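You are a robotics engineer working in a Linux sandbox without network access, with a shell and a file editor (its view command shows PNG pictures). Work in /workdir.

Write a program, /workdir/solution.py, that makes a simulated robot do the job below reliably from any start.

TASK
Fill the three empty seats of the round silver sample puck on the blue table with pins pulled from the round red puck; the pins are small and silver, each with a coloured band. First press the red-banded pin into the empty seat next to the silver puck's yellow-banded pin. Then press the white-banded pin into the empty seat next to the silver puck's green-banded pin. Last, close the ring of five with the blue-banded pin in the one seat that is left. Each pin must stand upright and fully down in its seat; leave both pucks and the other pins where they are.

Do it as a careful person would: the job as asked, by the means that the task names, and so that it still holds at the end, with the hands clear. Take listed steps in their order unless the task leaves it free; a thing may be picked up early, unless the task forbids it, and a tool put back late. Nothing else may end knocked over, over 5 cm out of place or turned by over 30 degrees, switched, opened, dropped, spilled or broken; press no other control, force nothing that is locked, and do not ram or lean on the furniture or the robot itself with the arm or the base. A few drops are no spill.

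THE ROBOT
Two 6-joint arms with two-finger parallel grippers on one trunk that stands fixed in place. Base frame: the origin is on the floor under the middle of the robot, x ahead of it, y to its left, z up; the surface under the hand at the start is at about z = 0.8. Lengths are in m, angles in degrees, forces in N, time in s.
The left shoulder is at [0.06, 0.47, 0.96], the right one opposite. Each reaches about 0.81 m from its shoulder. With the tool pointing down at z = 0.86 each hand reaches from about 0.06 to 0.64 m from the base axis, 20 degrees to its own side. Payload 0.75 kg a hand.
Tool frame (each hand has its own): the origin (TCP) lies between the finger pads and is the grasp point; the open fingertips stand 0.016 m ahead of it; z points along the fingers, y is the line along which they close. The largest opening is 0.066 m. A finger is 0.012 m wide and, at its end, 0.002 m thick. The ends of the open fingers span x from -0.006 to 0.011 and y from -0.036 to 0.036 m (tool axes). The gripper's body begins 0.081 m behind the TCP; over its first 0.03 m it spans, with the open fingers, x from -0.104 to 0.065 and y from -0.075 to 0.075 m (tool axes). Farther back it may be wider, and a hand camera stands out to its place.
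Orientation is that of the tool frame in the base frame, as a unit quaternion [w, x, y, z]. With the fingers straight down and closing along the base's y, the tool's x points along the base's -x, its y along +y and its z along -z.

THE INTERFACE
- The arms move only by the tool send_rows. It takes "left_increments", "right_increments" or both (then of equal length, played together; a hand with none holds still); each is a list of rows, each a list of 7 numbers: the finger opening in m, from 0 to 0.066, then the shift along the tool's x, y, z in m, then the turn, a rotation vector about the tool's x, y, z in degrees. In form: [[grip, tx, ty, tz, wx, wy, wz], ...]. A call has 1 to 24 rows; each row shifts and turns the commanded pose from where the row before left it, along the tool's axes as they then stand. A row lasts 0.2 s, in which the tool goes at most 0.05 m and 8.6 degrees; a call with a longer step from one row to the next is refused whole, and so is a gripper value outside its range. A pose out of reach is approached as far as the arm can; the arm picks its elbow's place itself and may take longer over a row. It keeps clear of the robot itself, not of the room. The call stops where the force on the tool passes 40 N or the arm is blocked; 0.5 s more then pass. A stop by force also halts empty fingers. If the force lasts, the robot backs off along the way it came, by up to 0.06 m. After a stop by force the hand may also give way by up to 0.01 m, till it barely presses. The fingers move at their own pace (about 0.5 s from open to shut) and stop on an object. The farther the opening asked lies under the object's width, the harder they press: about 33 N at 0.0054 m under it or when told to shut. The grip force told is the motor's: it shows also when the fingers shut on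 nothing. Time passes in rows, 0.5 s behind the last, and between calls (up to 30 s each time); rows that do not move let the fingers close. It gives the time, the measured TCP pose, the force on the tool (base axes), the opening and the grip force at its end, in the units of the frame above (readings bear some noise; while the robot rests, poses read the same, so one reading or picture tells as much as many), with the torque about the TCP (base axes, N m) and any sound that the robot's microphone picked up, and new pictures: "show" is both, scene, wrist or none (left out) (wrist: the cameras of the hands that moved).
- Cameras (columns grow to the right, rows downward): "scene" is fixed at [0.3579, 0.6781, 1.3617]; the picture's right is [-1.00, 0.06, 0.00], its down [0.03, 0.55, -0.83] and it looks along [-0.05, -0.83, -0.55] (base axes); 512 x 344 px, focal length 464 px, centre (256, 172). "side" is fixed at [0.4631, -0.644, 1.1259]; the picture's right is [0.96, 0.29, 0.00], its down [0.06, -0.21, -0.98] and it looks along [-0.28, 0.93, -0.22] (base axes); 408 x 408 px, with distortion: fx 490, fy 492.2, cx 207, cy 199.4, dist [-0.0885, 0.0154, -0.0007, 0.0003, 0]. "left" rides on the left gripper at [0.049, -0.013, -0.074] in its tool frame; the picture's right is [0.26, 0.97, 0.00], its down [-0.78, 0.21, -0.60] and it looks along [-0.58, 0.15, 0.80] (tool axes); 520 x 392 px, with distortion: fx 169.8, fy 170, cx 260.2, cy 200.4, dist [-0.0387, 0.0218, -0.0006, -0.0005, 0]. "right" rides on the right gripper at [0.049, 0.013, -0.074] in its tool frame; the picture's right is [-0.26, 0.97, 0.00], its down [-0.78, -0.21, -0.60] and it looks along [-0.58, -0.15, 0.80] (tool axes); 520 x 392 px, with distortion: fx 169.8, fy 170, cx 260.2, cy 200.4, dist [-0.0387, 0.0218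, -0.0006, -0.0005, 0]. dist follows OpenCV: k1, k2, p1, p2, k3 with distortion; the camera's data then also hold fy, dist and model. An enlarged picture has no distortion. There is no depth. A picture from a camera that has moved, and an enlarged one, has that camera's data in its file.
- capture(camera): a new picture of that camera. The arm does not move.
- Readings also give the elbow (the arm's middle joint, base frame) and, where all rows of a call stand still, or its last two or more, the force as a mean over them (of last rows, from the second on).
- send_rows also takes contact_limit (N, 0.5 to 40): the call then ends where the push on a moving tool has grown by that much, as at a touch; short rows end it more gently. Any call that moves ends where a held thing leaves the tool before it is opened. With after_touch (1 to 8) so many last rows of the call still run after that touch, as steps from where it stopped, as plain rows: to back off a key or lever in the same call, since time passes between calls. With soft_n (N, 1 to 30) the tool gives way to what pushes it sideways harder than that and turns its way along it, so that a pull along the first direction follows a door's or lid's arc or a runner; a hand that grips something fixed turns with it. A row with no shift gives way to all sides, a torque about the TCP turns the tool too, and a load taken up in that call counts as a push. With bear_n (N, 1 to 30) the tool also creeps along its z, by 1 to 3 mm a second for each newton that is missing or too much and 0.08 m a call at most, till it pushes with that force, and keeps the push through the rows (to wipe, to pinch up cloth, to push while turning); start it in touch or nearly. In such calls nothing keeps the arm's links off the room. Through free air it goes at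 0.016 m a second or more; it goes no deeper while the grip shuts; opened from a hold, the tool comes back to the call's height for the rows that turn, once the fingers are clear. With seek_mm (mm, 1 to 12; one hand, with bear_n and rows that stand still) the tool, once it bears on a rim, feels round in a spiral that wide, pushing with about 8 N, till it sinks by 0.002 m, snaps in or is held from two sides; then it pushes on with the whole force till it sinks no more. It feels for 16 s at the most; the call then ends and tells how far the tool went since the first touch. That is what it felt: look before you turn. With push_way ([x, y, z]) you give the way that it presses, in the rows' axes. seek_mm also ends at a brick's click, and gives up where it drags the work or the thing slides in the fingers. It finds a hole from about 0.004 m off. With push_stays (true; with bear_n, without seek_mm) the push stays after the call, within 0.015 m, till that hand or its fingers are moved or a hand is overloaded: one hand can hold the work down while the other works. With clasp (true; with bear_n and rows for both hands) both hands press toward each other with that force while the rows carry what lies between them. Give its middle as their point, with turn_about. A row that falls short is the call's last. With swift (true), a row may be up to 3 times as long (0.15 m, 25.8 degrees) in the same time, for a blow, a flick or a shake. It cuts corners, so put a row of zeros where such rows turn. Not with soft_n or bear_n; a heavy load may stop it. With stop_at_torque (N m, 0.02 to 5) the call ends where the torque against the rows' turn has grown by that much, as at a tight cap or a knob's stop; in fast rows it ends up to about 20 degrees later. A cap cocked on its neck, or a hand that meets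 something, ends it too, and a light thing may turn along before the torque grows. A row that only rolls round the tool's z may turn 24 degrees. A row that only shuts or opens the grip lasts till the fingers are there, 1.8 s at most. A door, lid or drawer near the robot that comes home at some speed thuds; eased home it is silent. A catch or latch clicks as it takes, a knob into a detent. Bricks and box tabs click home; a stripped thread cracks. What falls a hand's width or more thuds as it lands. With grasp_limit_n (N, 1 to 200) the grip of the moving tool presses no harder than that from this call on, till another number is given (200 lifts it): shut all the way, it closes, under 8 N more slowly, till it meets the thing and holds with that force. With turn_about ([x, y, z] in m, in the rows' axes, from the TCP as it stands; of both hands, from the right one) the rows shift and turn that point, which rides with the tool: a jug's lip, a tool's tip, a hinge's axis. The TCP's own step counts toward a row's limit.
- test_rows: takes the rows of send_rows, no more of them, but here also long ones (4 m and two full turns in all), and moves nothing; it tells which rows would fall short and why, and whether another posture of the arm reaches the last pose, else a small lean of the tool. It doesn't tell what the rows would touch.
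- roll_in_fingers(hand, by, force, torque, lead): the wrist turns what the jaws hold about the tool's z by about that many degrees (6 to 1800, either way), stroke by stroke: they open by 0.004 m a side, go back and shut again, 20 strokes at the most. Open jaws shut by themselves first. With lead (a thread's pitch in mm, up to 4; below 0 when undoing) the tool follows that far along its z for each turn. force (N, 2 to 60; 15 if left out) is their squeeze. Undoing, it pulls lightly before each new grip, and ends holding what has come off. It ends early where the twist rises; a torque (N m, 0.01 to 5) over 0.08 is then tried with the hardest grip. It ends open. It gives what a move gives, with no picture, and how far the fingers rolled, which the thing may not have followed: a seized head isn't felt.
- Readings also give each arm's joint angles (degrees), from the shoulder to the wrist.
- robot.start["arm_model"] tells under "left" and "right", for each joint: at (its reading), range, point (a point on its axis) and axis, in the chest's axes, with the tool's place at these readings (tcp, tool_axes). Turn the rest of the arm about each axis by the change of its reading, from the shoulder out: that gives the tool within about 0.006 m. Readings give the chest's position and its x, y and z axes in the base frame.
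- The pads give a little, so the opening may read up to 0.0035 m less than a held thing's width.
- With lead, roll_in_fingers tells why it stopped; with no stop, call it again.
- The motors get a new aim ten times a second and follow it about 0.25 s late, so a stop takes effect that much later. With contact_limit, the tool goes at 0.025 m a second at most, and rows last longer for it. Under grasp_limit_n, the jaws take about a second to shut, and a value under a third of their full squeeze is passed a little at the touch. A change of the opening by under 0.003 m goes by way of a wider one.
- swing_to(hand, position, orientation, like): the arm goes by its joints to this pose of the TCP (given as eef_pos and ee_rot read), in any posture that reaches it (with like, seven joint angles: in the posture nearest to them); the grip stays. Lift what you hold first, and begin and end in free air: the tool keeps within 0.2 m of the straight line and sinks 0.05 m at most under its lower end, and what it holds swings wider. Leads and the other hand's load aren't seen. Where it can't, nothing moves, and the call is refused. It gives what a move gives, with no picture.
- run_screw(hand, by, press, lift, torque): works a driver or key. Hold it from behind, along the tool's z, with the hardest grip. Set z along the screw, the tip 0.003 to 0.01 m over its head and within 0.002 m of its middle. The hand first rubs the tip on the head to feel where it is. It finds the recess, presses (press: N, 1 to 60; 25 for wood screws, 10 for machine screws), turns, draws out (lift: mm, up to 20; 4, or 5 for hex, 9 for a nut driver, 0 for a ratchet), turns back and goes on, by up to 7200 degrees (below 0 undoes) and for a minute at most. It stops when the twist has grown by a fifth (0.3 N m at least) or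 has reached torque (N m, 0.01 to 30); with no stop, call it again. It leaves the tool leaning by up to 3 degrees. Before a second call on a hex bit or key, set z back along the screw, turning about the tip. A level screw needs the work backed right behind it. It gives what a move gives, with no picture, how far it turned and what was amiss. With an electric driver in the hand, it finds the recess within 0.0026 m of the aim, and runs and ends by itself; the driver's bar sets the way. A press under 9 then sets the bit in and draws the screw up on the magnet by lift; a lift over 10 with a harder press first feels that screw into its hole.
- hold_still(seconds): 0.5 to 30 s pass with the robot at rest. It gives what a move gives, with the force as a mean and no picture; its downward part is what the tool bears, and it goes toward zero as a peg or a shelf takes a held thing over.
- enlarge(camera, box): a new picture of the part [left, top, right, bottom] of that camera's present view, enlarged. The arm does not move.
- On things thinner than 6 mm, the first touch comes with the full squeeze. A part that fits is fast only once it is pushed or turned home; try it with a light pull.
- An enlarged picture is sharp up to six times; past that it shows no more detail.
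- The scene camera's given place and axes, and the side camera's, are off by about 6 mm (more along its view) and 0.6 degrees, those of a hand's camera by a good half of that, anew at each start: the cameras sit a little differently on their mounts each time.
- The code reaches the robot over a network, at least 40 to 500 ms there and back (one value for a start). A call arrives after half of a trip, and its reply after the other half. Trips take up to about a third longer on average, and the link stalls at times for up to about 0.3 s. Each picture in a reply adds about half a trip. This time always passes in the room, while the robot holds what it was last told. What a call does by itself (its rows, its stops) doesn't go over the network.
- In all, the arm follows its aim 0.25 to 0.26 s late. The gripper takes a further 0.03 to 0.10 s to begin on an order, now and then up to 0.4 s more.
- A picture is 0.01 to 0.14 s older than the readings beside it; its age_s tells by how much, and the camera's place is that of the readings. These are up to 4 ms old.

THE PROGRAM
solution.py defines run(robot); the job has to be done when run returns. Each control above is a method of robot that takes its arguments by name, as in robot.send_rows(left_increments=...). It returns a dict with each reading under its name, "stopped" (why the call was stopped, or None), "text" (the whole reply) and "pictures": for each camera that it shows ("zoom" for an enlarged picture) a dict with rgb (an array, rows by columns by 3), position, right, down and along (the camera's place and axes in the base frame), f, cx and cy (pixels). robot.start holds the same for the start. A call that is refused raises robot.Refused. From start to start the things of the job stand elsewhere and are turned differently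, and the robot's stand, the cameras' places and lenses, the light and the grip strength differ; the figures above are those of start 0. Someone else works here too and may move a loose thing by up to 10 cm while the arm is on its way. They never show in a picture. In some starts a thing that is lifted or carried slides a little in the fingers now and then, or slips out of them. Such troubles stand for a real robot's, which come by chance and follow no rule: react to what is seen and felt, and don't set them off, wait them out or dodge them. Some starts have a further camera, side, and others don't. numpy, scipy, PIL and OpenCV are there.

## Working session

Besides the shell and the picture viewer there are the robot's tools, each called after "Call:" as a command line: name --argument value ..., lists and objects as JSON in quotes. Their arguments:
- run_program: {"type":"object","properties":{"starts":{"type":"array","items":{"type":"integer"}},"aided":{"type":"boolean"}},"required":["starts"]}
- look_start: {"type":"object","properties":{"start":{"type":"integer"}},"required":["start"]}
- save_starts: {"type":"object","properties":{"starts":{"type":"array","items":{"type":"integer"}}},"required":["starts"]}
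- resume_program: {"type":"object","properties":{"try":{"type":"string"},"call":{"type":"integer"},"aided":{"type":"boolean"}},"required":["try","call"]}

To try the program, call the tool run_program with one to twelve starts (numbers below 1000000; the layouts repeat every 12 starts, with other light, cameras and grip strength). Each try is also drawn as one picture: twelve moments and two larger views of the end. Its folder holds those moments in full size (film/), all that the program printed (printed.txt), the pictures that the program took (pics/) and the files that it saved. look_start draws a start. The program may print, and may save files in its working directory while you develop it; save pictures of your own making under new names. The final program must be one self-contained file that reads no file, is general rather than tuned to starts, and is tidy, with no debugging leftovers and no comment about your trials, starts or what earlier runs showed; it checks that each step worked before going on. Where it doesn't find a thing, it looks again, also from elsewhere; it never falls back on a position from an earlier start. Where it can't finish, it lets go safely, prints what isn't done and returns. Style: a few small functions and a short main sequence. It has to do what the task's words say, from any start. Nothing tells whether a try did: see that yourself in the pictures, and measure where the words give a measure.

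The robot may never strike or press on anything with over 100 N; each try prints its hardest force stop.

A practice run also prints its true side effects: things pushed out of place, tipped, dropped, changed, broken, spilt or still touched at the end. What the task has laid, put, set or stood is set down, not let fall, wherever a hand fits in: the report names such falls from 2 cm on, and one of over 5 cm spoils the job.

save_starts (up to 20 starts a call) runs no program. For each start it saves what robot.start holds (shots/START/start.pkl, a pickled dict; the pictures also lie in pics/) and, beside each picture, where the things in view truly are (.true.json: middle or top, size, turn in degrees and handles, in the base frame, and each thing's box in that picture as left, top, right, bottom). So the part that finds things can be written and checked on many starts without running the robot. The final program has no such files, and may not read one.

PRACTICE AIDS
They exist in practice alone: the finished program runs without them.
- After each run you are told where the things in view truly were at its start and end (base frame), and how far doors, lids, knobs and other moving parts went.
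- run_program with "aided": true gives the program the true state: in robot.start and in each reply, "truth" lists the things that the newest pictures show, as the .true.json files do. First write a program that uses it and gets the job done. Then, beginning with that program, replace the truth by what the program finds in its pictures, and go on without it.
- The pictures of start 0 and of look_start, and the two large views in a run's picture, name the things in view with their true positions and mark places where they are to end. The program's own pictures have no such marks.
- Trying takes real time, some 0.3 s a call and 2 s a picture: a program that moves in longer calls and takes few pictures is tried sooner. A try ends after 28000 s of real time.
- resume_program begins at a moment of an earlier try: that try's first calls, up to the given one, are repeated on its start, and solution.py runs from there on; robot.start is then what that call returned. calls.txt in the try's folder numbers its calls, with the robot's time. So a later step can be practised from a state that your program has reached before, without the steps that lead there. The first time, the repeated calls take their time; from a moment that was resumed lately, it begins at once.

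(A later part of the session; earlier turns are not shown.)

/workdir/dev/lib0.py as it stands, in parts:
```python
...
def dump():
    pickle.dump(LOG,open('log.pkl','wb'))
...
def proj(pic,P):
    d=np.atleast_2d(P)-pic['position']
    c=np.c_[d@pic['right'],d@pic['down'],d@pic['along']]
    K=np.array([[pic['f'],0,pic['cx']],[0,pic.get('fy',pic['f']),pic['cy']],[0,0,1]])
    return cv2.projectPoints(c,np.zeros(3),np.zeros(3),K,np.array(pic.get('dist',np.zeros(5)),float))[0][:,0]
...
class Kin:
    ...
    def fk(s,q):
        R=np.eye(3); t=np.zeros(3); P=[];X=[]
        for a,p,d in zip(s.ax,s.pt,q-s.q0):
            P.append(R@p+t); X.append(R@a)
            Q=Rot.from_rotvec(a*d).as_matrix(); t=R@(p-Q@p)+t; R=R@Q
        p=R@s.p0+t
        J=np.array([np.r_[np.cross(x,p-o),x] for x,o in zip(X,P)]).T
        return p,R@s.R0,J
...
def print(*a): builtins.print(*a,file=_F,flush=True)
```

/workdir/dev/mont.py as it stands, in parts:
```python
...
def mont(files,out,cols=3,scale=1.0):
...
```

View /workdir/pics/a.png

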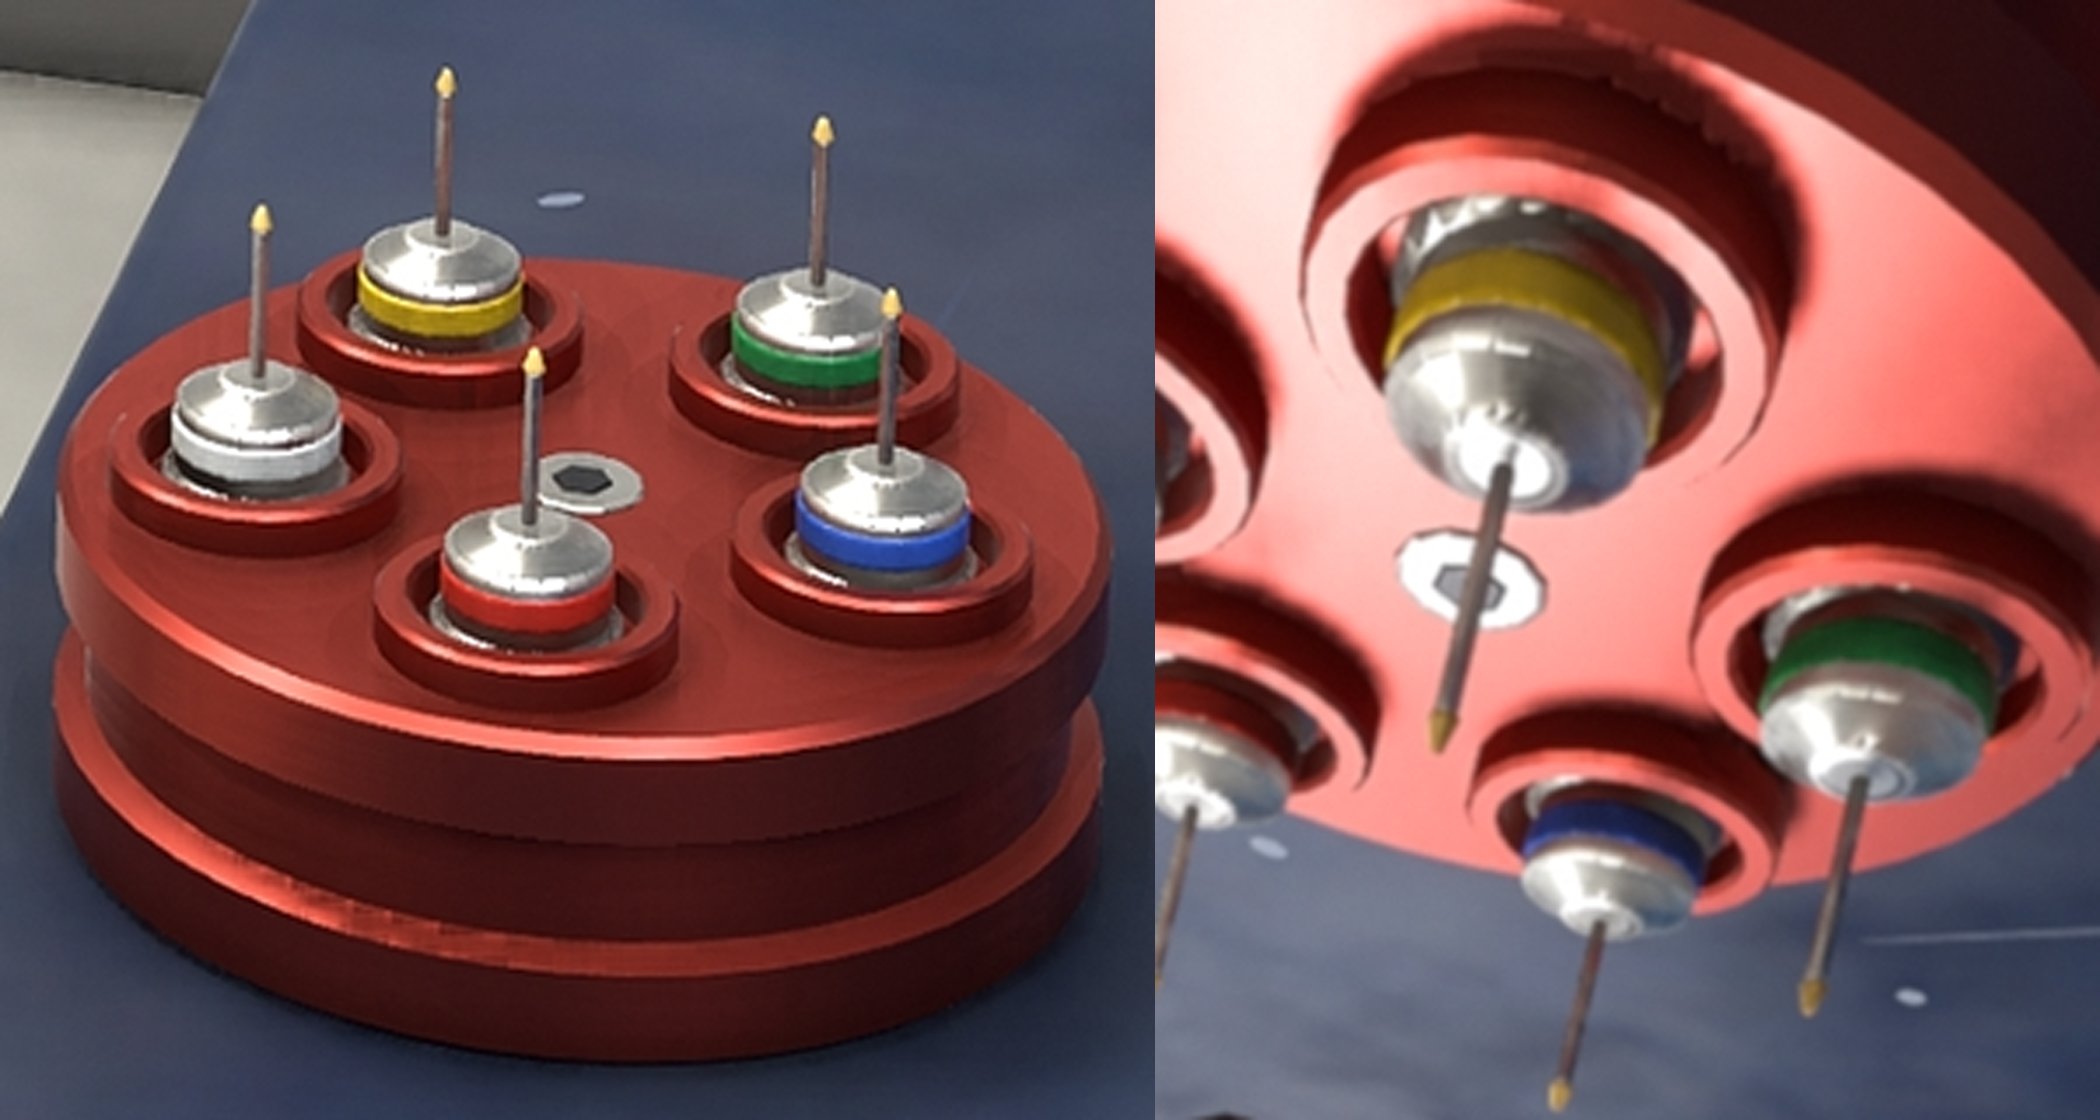

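```bash
cd /workdir; cat > dev/vis.py <<'E'
import cv2
import numpy as np
from scipy.spatial.transform import Rotation as Rot

MM = 1e-3
UP = np.array([0.0, 0.0, 1.0])
SEATS = np.array([[21 * np.cos(a), 21 * np.sin(a), 0] for a in np.radians(72 * np.arange(5))]) * MM
PUCK_EDGES = [(32.7, 0.0), (33.5, -0.8), (33.5, -6.5), (33.5, -16.0), (3.5, 0.1)]
RING_EDGES = [(9.25, 2.85), (7.2, 3.0), (9.4, 0.0), (7.2, 0.0)]
PIN_EDGES = [(5.3, 6.5), (5.3, 4.3), (5.1, 7.3), (6.0, 1.8), (6.0, 0.0)]


def unit(v):
    return v / np.linalg.norm(v, axis=-1, keepdims=True)


def frame(rotation, position):
    out = np.eye(4)
    out[:3, :3], out[:3, 3] = rotation, position
    return out


def carry(pose, points):
    return points @ pose[:3, :3].T + pose[:3, 3]


def nudged(pose, step):
    return frame(Rot.from_rotvec(step[3:]).as_matrix() @ pose[:3, :3], pose[:3, 3] + step[:3])


class View:
    def __init__(self, picture):
        self.rgb = picture["rgb"].astype(np.float32)
        self.eye = np.array(picture["position"], float)
        axes = np.array([picture[k] for k in ("right", "down", "along")], float)
        self.axes = Rot.from_matrix(axes).as_matrix()
        self.f = np.array([picture["f"], picture.get("fy", picture["f"])])
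        self.centre = np.array([picture["cx"], picture["cy"]])
        self.dist = np.array(picture.get("dist", np.zeros(5)), float)
        self.size = np.array(self.rgb.shape[1::-1])
        soft = cv2.GaussianBlur(np.sqrt(self.rgb + 10) * 16, (0, 0), 1.0)
        self.gx, self.gy = (cv2.Sobel(soft, cv2.CV_32F, *d, scale=1 / 8) for d in ((1, 0), (0, 1)))

    def project(self, points):
        c = (points - self.eye) @ self.axes.T
        xy = c[..., :2] / np.maximum(c[..., 2:], 1e-3)
        r2 = np.minimum((xy ** 2).sum(-1, keepdims=True), 4)
        return xy * (1 + self.dist[0] * r2 + self.dist[1] * r2 ** 2) * self.f + self.centre

    def inside(self, uv, margin=2):
        return ((uv >= margin) & (uv < self.size - 1 - margin)).all(-1)


def sample(image, uv):
    uv = np.asarray(uv, np.float32)
    grid = uv.reshape(-1, uv.shape[-2], 2)
    out = cv2.remap(image, grid, None, cv2.INTER_LINEAR, borderMode=cv2.BORDER_CONSTANT)
    return out.reshape(uv.shape[:-1] + image.shape[2:])


def circles(edges, centre=(0, 0, 0), spacing=1.0, ids=0):
    out = []
    for k, (radius, height) in enumerate(edges):
        a = np.linspace(0, 2 * np.pi, int(2 * np.pi * radius / spacing), endpoint=False)
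        cos, sin = np.cos(a), np.sin(a)
        points = np.c_[radius * cos, radius * sin, 0 * a + height] * MM + centre
        out.append(np.c_[points, -sin, cos, 0 * a, 0 * a + k + ids])
    return np.vstack(out)


def puck_height(xy, filled):
    height = np.where(np.linalg.norm(xy, axis=-1) < 32.6 * MM, -0.1 * MM, -1.0)
    for seat, pin in zip(SEATS, filled):
        r = np.linalg.norm(xy - seat[:2], axis=-1) / MM
        height = np.where((r > 7.4) & (r < 9.1), 2.8 * MM, height)
        if pin:
            height = np.where(r < 6, np.interp(r, [2, 4.9, 5, 5.8, 6], [9.2, 7.3, 1.7, 1.7, 0]) * MM, height)
    return height


def in_sight(points, eye, filled):
    way = unit(eye - points)
    path = points[:, None] + way[:, None] * (np.r_[0.6:12:0.6, 12:60:1.2] * MM)[:, None]
    return (path[..., 2] > puck_height(path[..., :2], filled)).all(1)


def puck_edges(view, pose, filled):
    eye = carry(np.linalg.inv(pose), view.eye)
    body = circles(PUCK_EDGES, spacing=1.4)
    body = body[(body[:, 2] > -0.5 * MM) | (((eye - body[:, :3]) * body[:, :3])[:, :2].sum(1) > 0)]
    edges = np.vstack([body] + [circles(RING_EDGES, seat, ids=10) for seat in SEATS])
    return edges[in_sight(edges[:, :3], eye, filled)]


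def outline(view, pose, edges):
    points = carry(pose, edges[:, :3])
    uv = view.project(points)
    along = unit(view.project(points + 1e-4 * edges[:, 3:6] @ pose[:3, :3].T) - uv)
    return points, uv, np.c_[-along[:, 1], along[:, 0]]


def edge_field(view):
    g = view.gx + 1j * view.gy
    power = (np.abs(g) ** 2).mean(-1)
    field = (g ** 2).mean(-1) / (power + 3.0 ** 2)
    return np.dstack([field.real, field.imag]).astype(np.float32)


def jacobian(view, pose, points, uv):
    steps = np.eye(6) * 1e-5
    arm = points - pose[:3, 3]
    return np.stack([view.project(points + s[:3] + np.cross(s[3:], arm)) - uv for s in steps], -1) / 1e-5


def refine(view, pose, edges, spread, widths=(5, 4, 3, 2.5, 2, 2, 1.5, 1.5, 1.5), anchor=None, debug=None):
    anchor = pose if anchor is None else anchor
    for width in widths:
        points, uv, normal = outline(view, pose, edges)
        offsets = np.linspace(-2.5 * width, 2.5 * width, 25)
        probe = uv[:, None] + normal[:, None] * offsets[:, None]
        slope = sample(view.gx, probe) * normal[:, :1, None] + sample(view.gy, probe) * normal[:, 1:, None]
        power = (slope ** 2).mean(-1)
        weight = power * np.exp(-0.5 * (offsets / width) ** 2)
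        shift = weight @ offsets / (weight.sum(1) + 1e-6)
        trust = weight.max(1) / (power.max(1) + 2.0 ** 2) * view.inside(uv, 2 * width)
        trust /= 1 + (shift / width) ** 2
        rows = (jacobian(view, pose, points, uv) * normal[:, :, None]).sum(1)
        off = np.r_[anchor[:3, 3] - pose[:3, 3], Rot.from_matrix(anchor[:3, :3] @ pose[:3, :3].T).as_rotvec()]
        stiff = np.linalg.inv(spread @ spread.T) * (3 * width) ** 2
        step = np.linalg.solve(rows.T * trust @ rows + stiff, 1.6 * rows.T @ (trust * shift) + stiff @ off)
        pose = nudged(pose, step)
    if debug is not None: debug.update(shift=shift, trust=trust, uv=uv, normal=normal, rows=rows)
    return pose, trust.sum() / max(view.inside(uv).sum(), 0.5 * len(uv), 1)


def draw(view, pose, edges, scale=2, col=(0, 255, 0), im=None):
    if im is None: im = cv2.resize(view.rgb.astype(np.uint8), None, fx=scale, fy=scale, interpolation=cv2.INTER_CUBIC)
    for u, v in outline(view, pose, edges)[1]:
        if abs(u) < 1e4 and abs(v) < 1e4: cv2.circle(im, (int(((u + .5) * scale - .5) * 16), int(((v + .5) * scale - .5) * 16)), 16, col, -1, cv2.LINE_AA, 4)
    return im


def search(view, pose, edges, spread, keep=4):
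    """Best few poses near the given one, by an annealed random search on the edge directions."""
    rng = np.random.default_rng(0)
    edges = edges[rng.permutation(len(edges))[:350]]
    points, uv, normal = outline(view, pose, edges)
    double = np.c_[normal[:, 0] ** 2 - normal[:, 1] ** 2, 2 * normal[:, 0] * normal[:, 1]].astype(np.float32)
    rows = jacobian(view, pose, points, uv)
    pixel = np.linalg.norm(rows[:, :, :3], axis=2).mean() * MM
    field = edge_field(view)

    def score(steps, image):
        turns = Rot.from_rotvec(steps[:, 3:]).as_matrix()
        moved = (points - pose[:3, 3]) @ turns.transpose(0, 2, 1) + pose[:3, 3] + steps[:, None, :3]
        return (sample(image, view.project(moved)) * double).sum(-1).mean(-1)

    # Steps are drawn in axes that part picture shifts from changes of shape.
    flat = rows.reshape(-1, 6) @ spread
    gain, axes = np.linalg.eigh(flat.T @ flat / len(points))
    gain, axes = np.sqrt(np.maximum(gain, 1e-9)) / pixel, spread @ axes
    steps = rng.normal(size=(6000, 6)) @ axes.T
    for blur in (1.6, 1.3, 1.0, 0.8, 0.6, 0.45, 0.3, 0.2):
        image = cv2.GaussianBlur(field, (0, 0), max(blur * pixel, 0.7))
        best = steps[np.argsort(-score(steps, image))[:40]]
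        steps = np.repeat(best, 40, 0) + (rng.normal(size=(1600, 6)) * np.minimum(0.5, 0.7 * blur / gain)) @ axes.T
        steps[::40] = best
    return nudged(pose, best[0])
E
cat > dev/t1.py <<'E'
import sys,pickle,time; sys.path.insert(0,'dev')
from vis import *; from mont import mont
np.set_printoptions(precision=2,suppress=True,linewidth=200)
L=pickle.load(open('runs/004_start0/log.pkl','rb'))
Z=[(t,r['pictures']['zoom']) for t,r in L if 'zoom' in r.get('pictures',{})][:16]
RED=frame(Rot.from_euler('z',-90,degrees=True).as_matrix(),[0.37,-0.05,0.822]); SIL=frame(RED[:3,:3],[0.444,0.196,0.822])
ims=[];out=[]
for k,(t,p) in enumerate(Z):
    v=View(p); red=k in(0,2) or k>=10
    P0=RED if red else SIL; filled=[1]*5 if red else [1,1,0,0,0]
    S=np.diag([8*MM]*3+[0.06]*3) if k>3 else np.diag([10*MM]*3+[0.01,0.01,0.03])
    t0=time.time(); P=search(v,P0,puck_edges(v,P0,filled),S); t1=time.time()
    E=puck_edges(v,P,filled); P,q=refine(v,P,E,S); E=puck_edges(v,P,filled); P,q=refine(v,P,E,S,widths=(2,1.5,1.5,1.5,1.5))
    print(k,round(q,2),(P[:3,3]-P0[:3,3])*1e3,Rot.from_matrix(P[:3,:3]@P0[:3,:3].T).as_rotvec(degrees=True),len(E),round(t1-t0,2),round(time.time()-t1,2))
    ims.append(draw(v,P,E,1)); out.append((p,P,filled))
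mont(ims,'pics/a.png',4); pickle.dump(out,open('dev/fits.pkl','wb'))
E
python3 dev/t1.py
```

```text
0 0.71 [ 8.04  5.26 12.08] [-0.78  0.08  0.15] 1006 1.67 0.15
1 0.68 [ 7.92  6.93 10.31] [-0.54  0.12  0.07] 1128 1.4 0.18
2 0.68 [ 4.41 -0.66 -3.99] [-0.26  0.03 -0.22] 940 1.71 0.19
3 0.69 [ 5.45  0.38 -5.63] [-0.18 -0.01 -0.09] 1006 1.76 0.16
4 0.62 [ 3.65  3.71 -4.49] [ 3.24 -1.02 -1.25] 1084 1.64 0.19
5 0.55 [ 3.    2.02 -4.87] [ 3.03 -1.05 -1.58] 1061 1.97 0.14
6 0.49 [ 2.64 -0.35 -6.57] [-0.55 -1.57 -5.03] 1077 1.69 0.19
7 0.48 [ 1.95 -2.67 -6.69] [ 0.01 -1.78 -4.86] 1057 1.79 0.16
8 0.63 [ 0.6  -7.23 -6.65] [ 1.83 -0.46 -2.67] 1051 1.76 0.22
9 0.58 [ 0.01 -9.15 -6.59] [ 1.82 -0.31 -2.71] 1019 1.59 0.16
10 0.68 [ 4.75  0.38 -5.21] [ 2.21 -1.84 -0.92] 1034 1.47 0.18
11 0.66 [ 3.33 -1.15 -5.6 ] [ 2.35 -1.82 -1.07] 990 1.75 0.19
12 0.67 [ 2.18 -2.73 -5.8 ] [ 2.18 -1.53 -1.54] 1000 1.93 0.17
13 0.67 [ 0.85 -4.41 -5.82] [ 2.11 -1.43 -1.68] 943 1.9 0.18
14 0.63 [-0.95 -6.61 -5.69] [ 1.91 -1.51 -1.94] 949 1.85 0.16
15 0.65 [-3.05 -8.06 -6.04] [ 1.99 -1.08 -2.12] 899 1.74 0.17
```

View /workdir/pics/a.png

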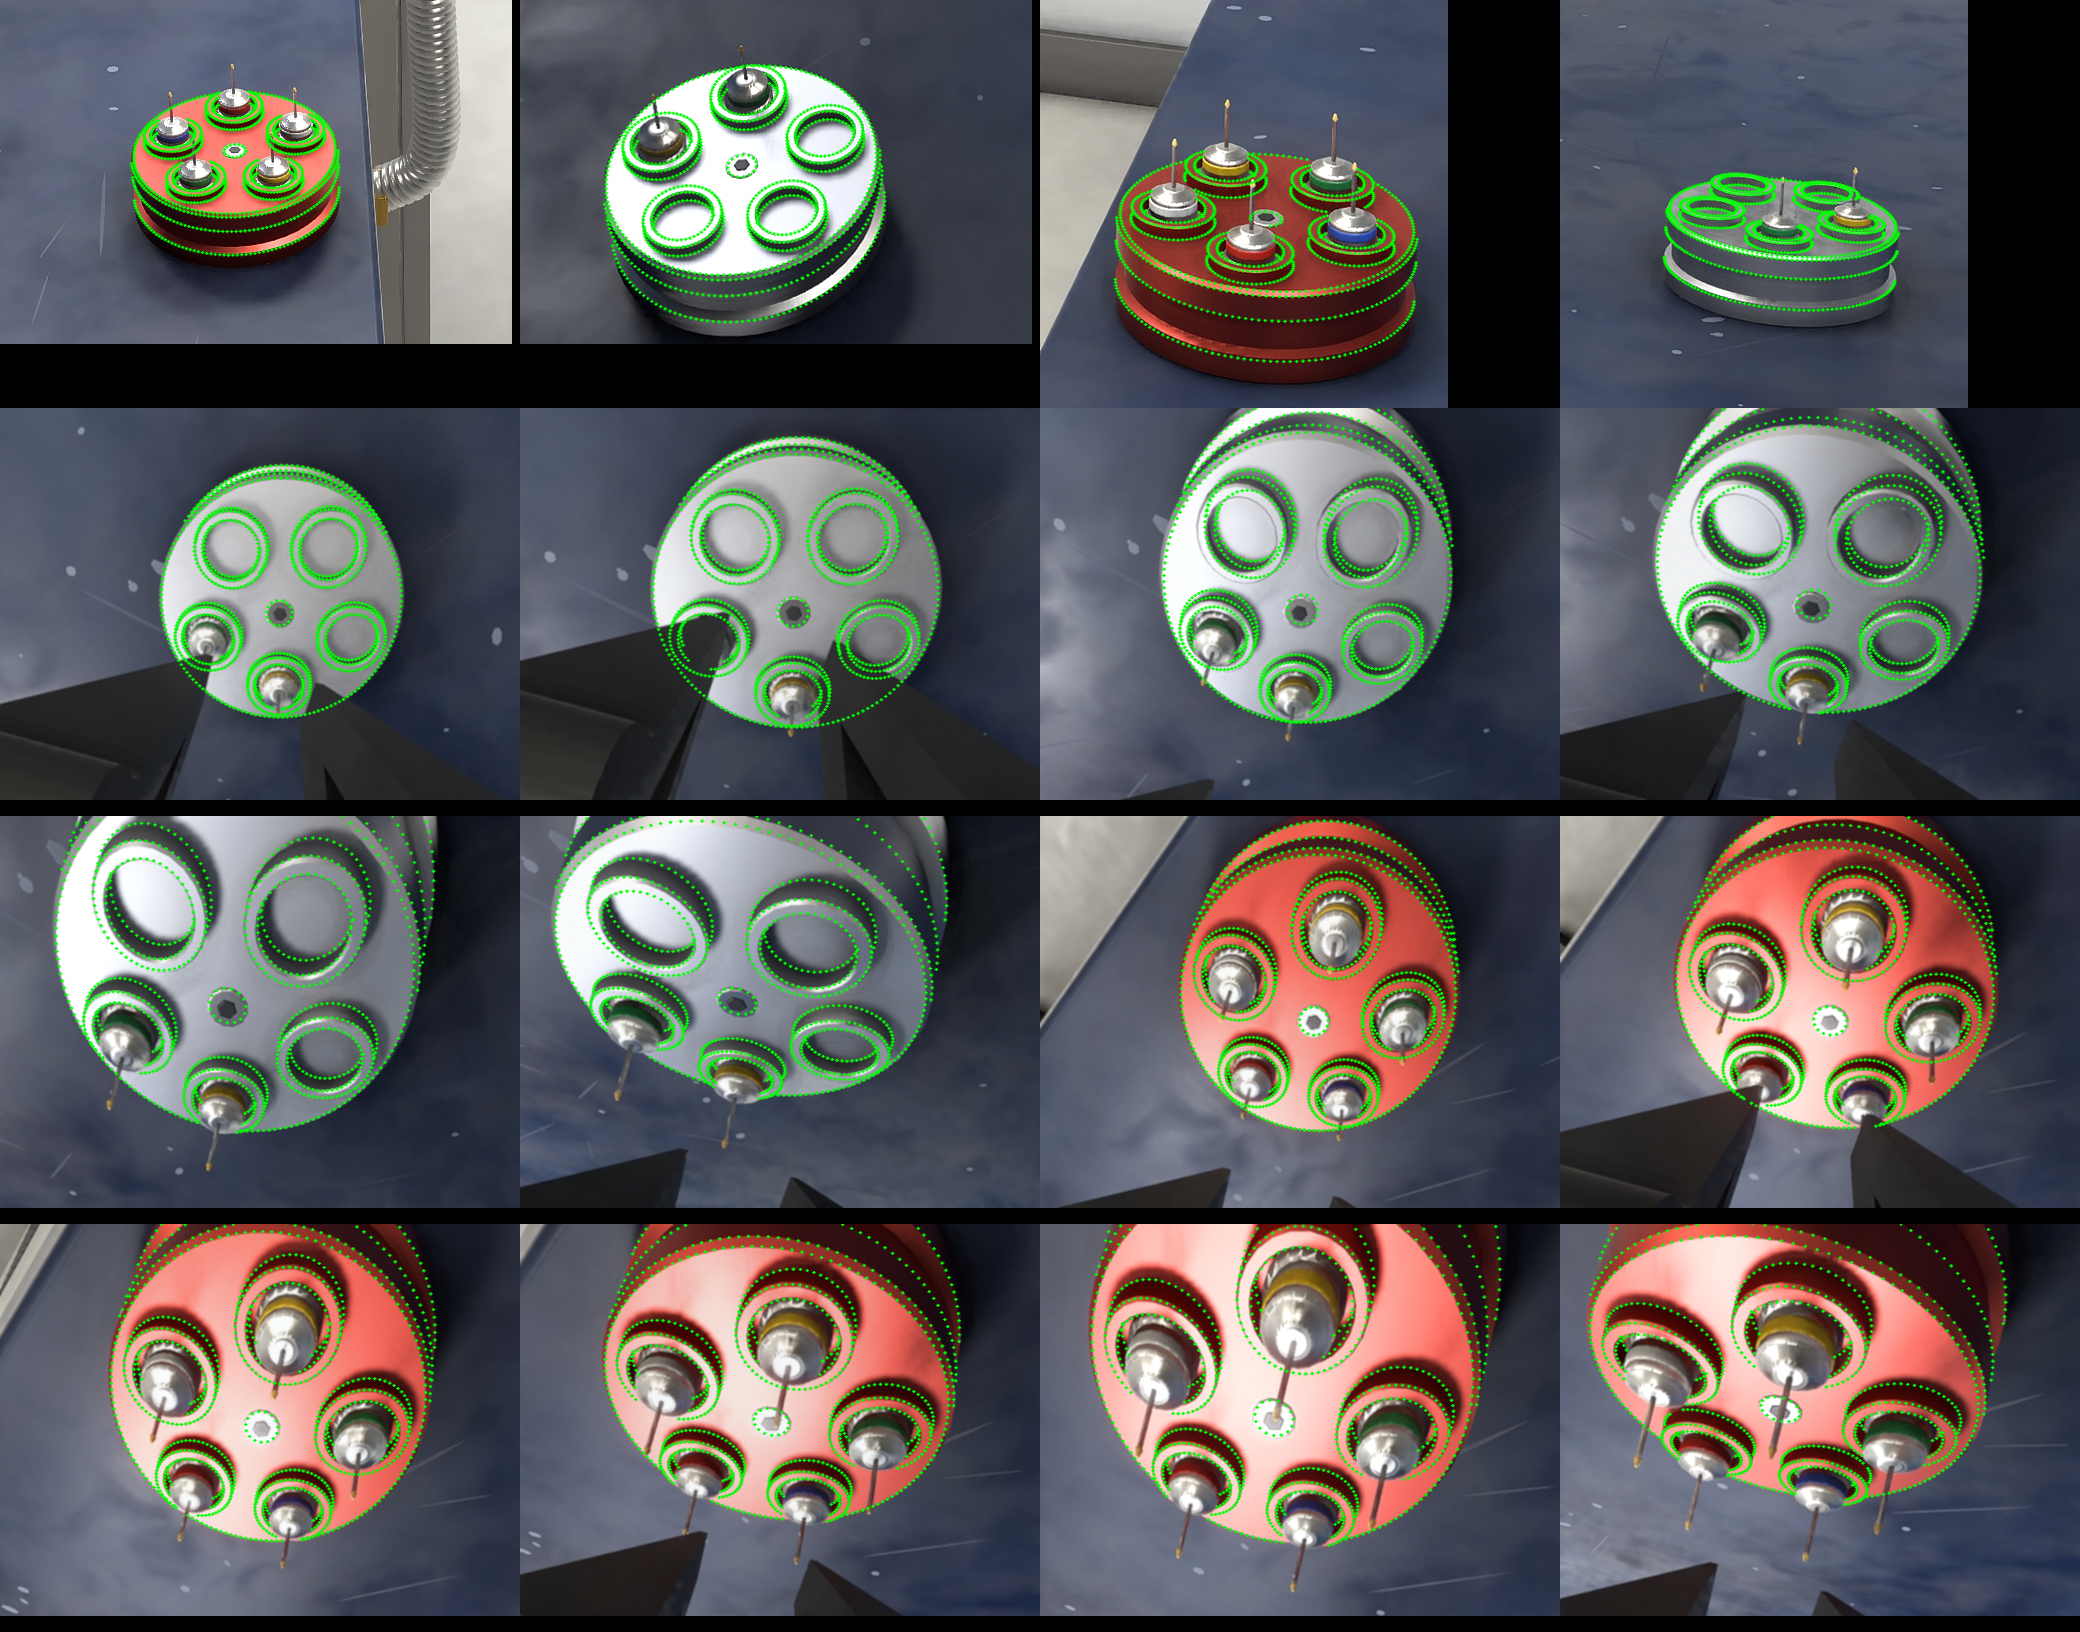

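```bash
cd /workdir; python3 - <<'E'
s=open('dev/vis.py').read()
old=s[s.index("        soft = cv2.GaussianBlur(np.sqrt"):s.index("    def project")]
new='''        self.gx, self.gy = sharp_slopes(self.rgb)
        self.floor = 1.0 + 4 * np.percentile((self.gx ** 2 + self.gy ** 2).mean(-1), 60)

'''
s=s.replace(old,new)
s=s.replace("class View:",'''def sharp_slopes(rgb):
    """Colour gradients with the soft ones, those of shadows, taken out."""
    tone = 16 * np.sqrt(rgb + 10)
    fine, broad = ([cv2.Sobel(cv2.GaussianBlur(tone, (0, 0), blur), cv2.CV_32F, *d, scale=1 / 8)
                    for d in ((1, 0), (0, 1))] for blur in (0.8, 2.6))
    size = [np.sqrt((gx ** 2 + gy ** 2).sum(-1, keepdims=True)) for gx, gy in (fine, broad)]
    keep = np.clip(1 - 1.15 * size[1] / (size[0] + 1e-3), 0, 1)
    return fine[0] * keep, fine[1] * keep


class View:''')
s=s.replace("(power + 3.0 ** 2)","(power + view.floor)").replace("(power.max(1) + 2.0 ** 2)","(power.max(1) + view.floor)")
open('dev/vis.py','w').write(s)
E
python3 dev/t1.py
cat > dev/t2.py <<'E'
import sys,pickle; sys.path.insert(0,'dev')
from vis import *; import vis
np.set_printoptions(precision=2,suppress=True,linewidth=200)
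F=pickle.load(open(sys.argv[1],'rb')); V=[View(p) for p,_,_ in F]; Ps=[P for _,P,_ in F]
S=np.diag([8*MM]*3+[0.06]*3)
for it in range(4):
    ids=[0,1,2,3,4,10,11,12,13]; A=np.zeros((18,18)); b=np.zeros(18); n=np.zeros(9); tr=np.zeros(9)
    for i,(v,(p,_,f)) in enumerate(zip(V,F)):
        E=puck_edges(v,Ps[i],f); d={}; Ps[i],q=refine(v,Ps[i],E,S,widths=(2,1.5,1.5,1.5),debug=d); P=Ps[i]
        pts=carry(P,E[:,:3]); rad=np.c_[E[:,4],-E[:,3],0*E[:,3]]
        dr=((v.project(pts+1e-5*rad@P[:3,:3].T)-v.project(pts))*d['normal']).sum(1)*100; dz=((v.project(pts+1e-5*P[:3,2])-v.project(pts))*d['normal']).sum(1)*100
        X=np.zeros((len(E),18))
        for j,k in enumerate(ids):
            m=E[:,6]==k; X[m,2*j]=dr[m]; X[m,2*j+1]=dz[m]; n[j]+=m.sum(); tr[j]+=d['trust'][m].sum()
        w=np.sqrt(d['trust'])[:,None]; B=d['rows']*w; X=X*w; y=d['shift']*w[:,0]*1.5
        X-=B@np.linalg.lstsq(B,X,rcond=None)[0]; A+=X.T@X; b+=X.T@y
    reg=np.full(18,300.); reg[1]=1e9
    x=np.linalg.solve(A+np.diag(reg),b).reshape(9,2)
    vis.PUCK_EDGES[:]=np.array(vis.PUCK_EDGES)+x[:5]; vis.RING_EDGES[:]=np.array(vis.RING_EDGES)+x[5:]
    print(np.array(vis.PUCK_EDGES).ravel(),np.array(vis.RING_EDGES).ravel()); 
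print(tr/n)
E
python3 dev/t2.py dev/fits.pkl
```

```text
0 0.7 [ 8.04  5.24 12.08] [-0.75  0.1   0.15] 1005 1.73 0.15
1 0.71 [ 7.87  7.2  10.71] [-0.51  0.17  0.11] 1127 1.31 0.15
2 0.65 [ 4.45 -1.05 -3.75] [-0.25  0.04 -0.25] 940 1.25 0.18
3 0.68 [ 5.47 -0.75 -5.21] [-0.22  0.02 -0.08] 1006 1.64 0.18
4 0.63 [ 3.74  3.77 -4.69] [ 2.94 -1.28 -1.41] 1084 1.39 0.19
5 0.55 [ 3.08  2.07 -4.95] [ 2.96 -1.29 -1.64] 1062 1.36 0.15
6 0.62 [ 2.69 -1.05 -6.2 ] [ 2.16 -0.9  -2.  ] 1078 1.59 0.19
7 0.59 [ 2.1  -3.31 -6.37] [ 2.23 -0.7  -2.29] 1050 1.68 0.19
8 0.58 [ 0.64 -7.25 -6.6 ] [ 1.9  -0.58 -2.63] 1052 1.58 0.15
9 0.54 [-0.05 -9.11 -6.35] [ 1.87 -0.08 -2.56] 1018 1.33 0.2
10 0.68 [ 4.77  0.39 -5.16] [ 2.12 -1.81 -0.99] 1034 1.51 0.13
11 0.65 [ 3.33 -1.14 -5.51] [ 2.32 -1.73 -1.16] 991 1.44 0.15
12 0.65 [ 2.18 -2.7  -5.68] [ 2.25 -1.41 -1.62] 999 1.42 0.14
13 0.62 [ 0.84 -4.4  -5.77] [ 2.13 -1.38 -1.75] 943 1.2 0.14
14 0.6 [-0.94 -6.56 -5.48] [ 2.16 -0.94 -2.11] 948 1.46 0.13
15 0.58 [-3.04 -8.05 -6.  ] [ 1.98 -1.09 -2.14] 899 1.52 0.14
[ 32.61   0.    33.54  -0.87  33.45  -6.64  33.58 -15.5    3.59   0.12] [ 9.25  2.75  7.28  2.85  9.33 -0.1   7.3  -0.09]
[ 32.58   0.    33.52  -0.87  33.42  -6.67  33.62 -15.31   3.63   0.15] [ 9.25  2.7   7.32  2.81  9.28 -0.14  7.39 -0.19]
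[ 32.57   0.    33.5   -0.86  33.41  -6.66  33.61 -15.28   3.65   0.16] [ 9.26  2.67  7.34  2.81  9.26 -0.16  7.46 -0.26]
[ 32.56   0.    33.5   -0.86  33.4   -6.66  33.6  -15.28   3.66   0.17] [ 9.27  2.63  7.34  2.81  9.25 -0.18  7.51 -0.33]
[0.77 0.71 0.5  0.61 0.65 0.57 0.7  0.7  0.54]
```

```bash
cd /workdir; sed -i 's/^PUCK_EDGES = .*/PUCK_EDGES = [(32.6, 0.0), (33.5, -0.88), (33.5, -6.6), (33.5, -15.4), (3.6, 0.15)]/; s/^RING_EDGES = .*/RING_EDGES = [(9.27, 2.75), (7.28, 2.88), (9.35, 0.0), (7.25, 0.0)]/' dev/vis.py
cat > dev/t3.py <<'E'
exec(open('dev/lib0.py').read().split('import builtins')[0])
import sys; sys.path.insert(0,'dev')
from vis import *; from mont import mont
from scipy.optimize import least_squares
L=pickle.load(open('runs/004_start0/log.pkl','rb'))
D=[]
for (t0,r0),(t,r) in zip(L,L[1:]):
    if t in('f0.01','f0.02','f0.035','f0.05'):
        v=View(r['pictures']['zoom']); p,R=pose(r0,'left'); w=View(r0['pictures']['left'])
        if not D: eye=R.T@(w.eye-p); axes=w.axes@R; print(eye,axes)
        v.eye=eye; v.axes=axes; D.append((v,r0['left_finger_gap']))
print([g for v,g in D])
def line(a,d,l0,l1,n):
    s=np.linspace(l0,l1,n)[:,None]; d=unit(np.array(d,float)); return np.c_[(np.array(a)+s*d)*MM,np.tile(d,(n,1))]
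def model(x,g):
    hw,c,t,al,be,sl,iy=x[6:13]; out=[]
    for s in(1,-1):
        y=g/MM/2+c; M=[]
        M.append(line((hw,s*(y+t),16),(be,s*sl,-1),1,16,20))
        if s==1 or g>0.034:
            M.append(line((hw,s*y,16),(-1,0,0),0.7,2*hw-0.7,14)); M.append(line((-hw,s*y,16),(-al,s*iy,-1),1,22,20))
        elif g<0.021: M.append(line((hw,s*y,16),(be,s*iy,-1),1,12,20))
        out+=M
    return np.vstack(out)
def P(x): return frame(Rot.from_rotvec(x[3:6],degrees=True).as_matrix(),x[:3]*MM)
x=np.array([0,0,0,0,0,0,5.2,0,0.7,0.33,0.33,0.45,0])
pts={2:[(159,108),(150,167),(386,166),(363,221)],3:[(108,95),(101,156),(432,177),(408,229)]}
def r0(y):
    z=x.copy(); z[[0,1,2,6,7]]=y; o=[]
    for k,uv in pts.items():
        v,g=D[k]; yy=g/MM/2+z[7]; o.append(v.project(carry(P(z),np.array([[z[6],-yy,16],[-z[6],-yy,16],[z[6],yy,16],[-z[6],yy,16]])*MM))-uv)
    return np.ravel(o)
s=least_squares(r0,[0,0,0,5,0]); print(s.x,s.fun); x[[0,1,2,6,7]]=s.x
for W in (14,10,6,3,2,2):
    T=[]
    for v,g in D:
        _,uv,n=outline(v,P(x),model(x,g)); off=np.linspace(-W,W,41); pr=uv[:,None]+n[:,None]*off[:,None]
        pw=((sample(v.gx,pr)*n[:,:1,None]+sample(v.gy,pr)*n[:,1:,None])**2).mean(-1)**2
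        T.append((uv+n*(pw@off/(pw.sum(1)+1e-9))[:,None],n,v.inside(uv,W)*1.0))
    def res(x): return np.concatenate([((outline(v,P(x),model(x,g))[1]-t)*n).sum(1)*w for (v,g),(t,n,w) in zip(D,T)]+[x[3:6]/0.2])
    s=least_squares(res,x,loss='soft_l1',f_scale=0.5); x=s.x; print(x.round(3),np.median(np.abs(s.fun)))
mont([draw(v,P(x),model(x,g),1) for v,g in D],'pics/a.png',2,1.3)
K=Kin(L[0][1],'left')
for e in (5,15,25,30,35,40,45,50,60):
    out=[]
    for th in (0,10,20,30,40,50):
        def f(y):
            q=np.radians([0,y[0],e,0,y[1],0]); p,R,_=K.fk(q); tip=p+R@[0.005,0,0.016]
            return [tip[2]-0.826,np.arctan2(R[0,2],-R[2,2])-np.radians(th)]
        y=least_squares(f,[60,50]).x; p,R,_=K.fk(np.radians([0,y[0],e,0,y[1],0])); out.append(f'{(p+R@[0.005,0,0.016])[0]-0.06:.3f}({y[0]:.0f},{y[1]:.0f})')
    print(e,*out)
E
python3 dev/t3.py
```

```text
[ 0.0481 -0.0136 -0.0734] [[ 0.2572  0.9664 -0.0012]
 [-0.7753  0.2056 -0.5972]
 [-0.5768  0.1545  0.8021]]
[0.0101, 0.0198, 0.0351, 0.0498]
[ 3.6248 -0.5322  1.6051  4.8312 -0.4434] [ 1.0259  0.8794 -0.9914  1.3796  0.4408 -1.0109  1.079  -2.4228  0.0656  1.0028 -1.1718  0.9009  0.0087 -0.7184 -0.4846 -0.2847]
[ 2.601 -0.361  2.958  0.375  0.026  0.447  4.738 -0.276  4.909  0.364  0.222  0.381  0.097] 0.3563977865259407
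[ 2.483 -0.427  3.462  0.058  0.005  0.242  4.843 -0.192  2.247  0.352  0.191  0.459  0.097] 0.29044189278241683
[ 2.523 -0.431  3.454  0.042  0.005  0.251  4.886 -0.191  2.074  0.349  0.193  0.454  0.096] 0.27260703708367684
[ 2.512 -0.432  3.472  0.034  0.004  0.251  4.888 -0.186  2.07   0.348  0.194  0.454  0.096] 0.26581414493920047
[ 2.512 -0.434  3.449  0.029  0.005  0.246  4.885 -0.188  2.095  0.349  0.195  0.451  0.096] 0.2714747809335779
[ 2.514 -0.434  3.445  0.03   0.005  0.247  4.885 -0.189  2.096  0.349  0.195  0.452  0.096] 0.2708916391310248
5 0.594(74,101) 0.632(74,91) 0.670(75,80) 0.706(77,68) 0.739(79,56) 0.767(81,44)
15 0.595(69,96) 0.633(69,86) 0.670(70,75) 0.706(72,63) 0.739(74,51) 0.767(76,39)
25 0.591(64,91) 0.629(64,81) 0.666(65,70) 0.702(67,58) 0.735(69,46) 0.763(71,34)
30 0.587(62,88) 0.625(62,78) 0.663(63,67) 0.699(64,56) 0.731(66,44) 0.760(69,31)
35 0.582(59,86) 0.620(59,76) 0.658(60,65) 0.694(62,53) 0.727(64,41) 0.755(66,29)
40 0.576(57,84) 0.614(57,73) 0.652(58,62) 0.688(59,51) 0.721(61,39) 0.749(64,26)
45 0.569(54,81) 0.607(54,71) 0.644(55,60) 0.681(57,48) 0.713(59,36) 0.742(61,24)
50 0.561(51,79) 0.598(52,68) 0.636(53,58) 0.672(54,46) 0.705(56,34) 0.733(59,21)
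60 0.541(46,74) 0.579(46,64) 0.616(47,53) 0.652(49,41) 0.685(51,29) 0.714(54,16)
```

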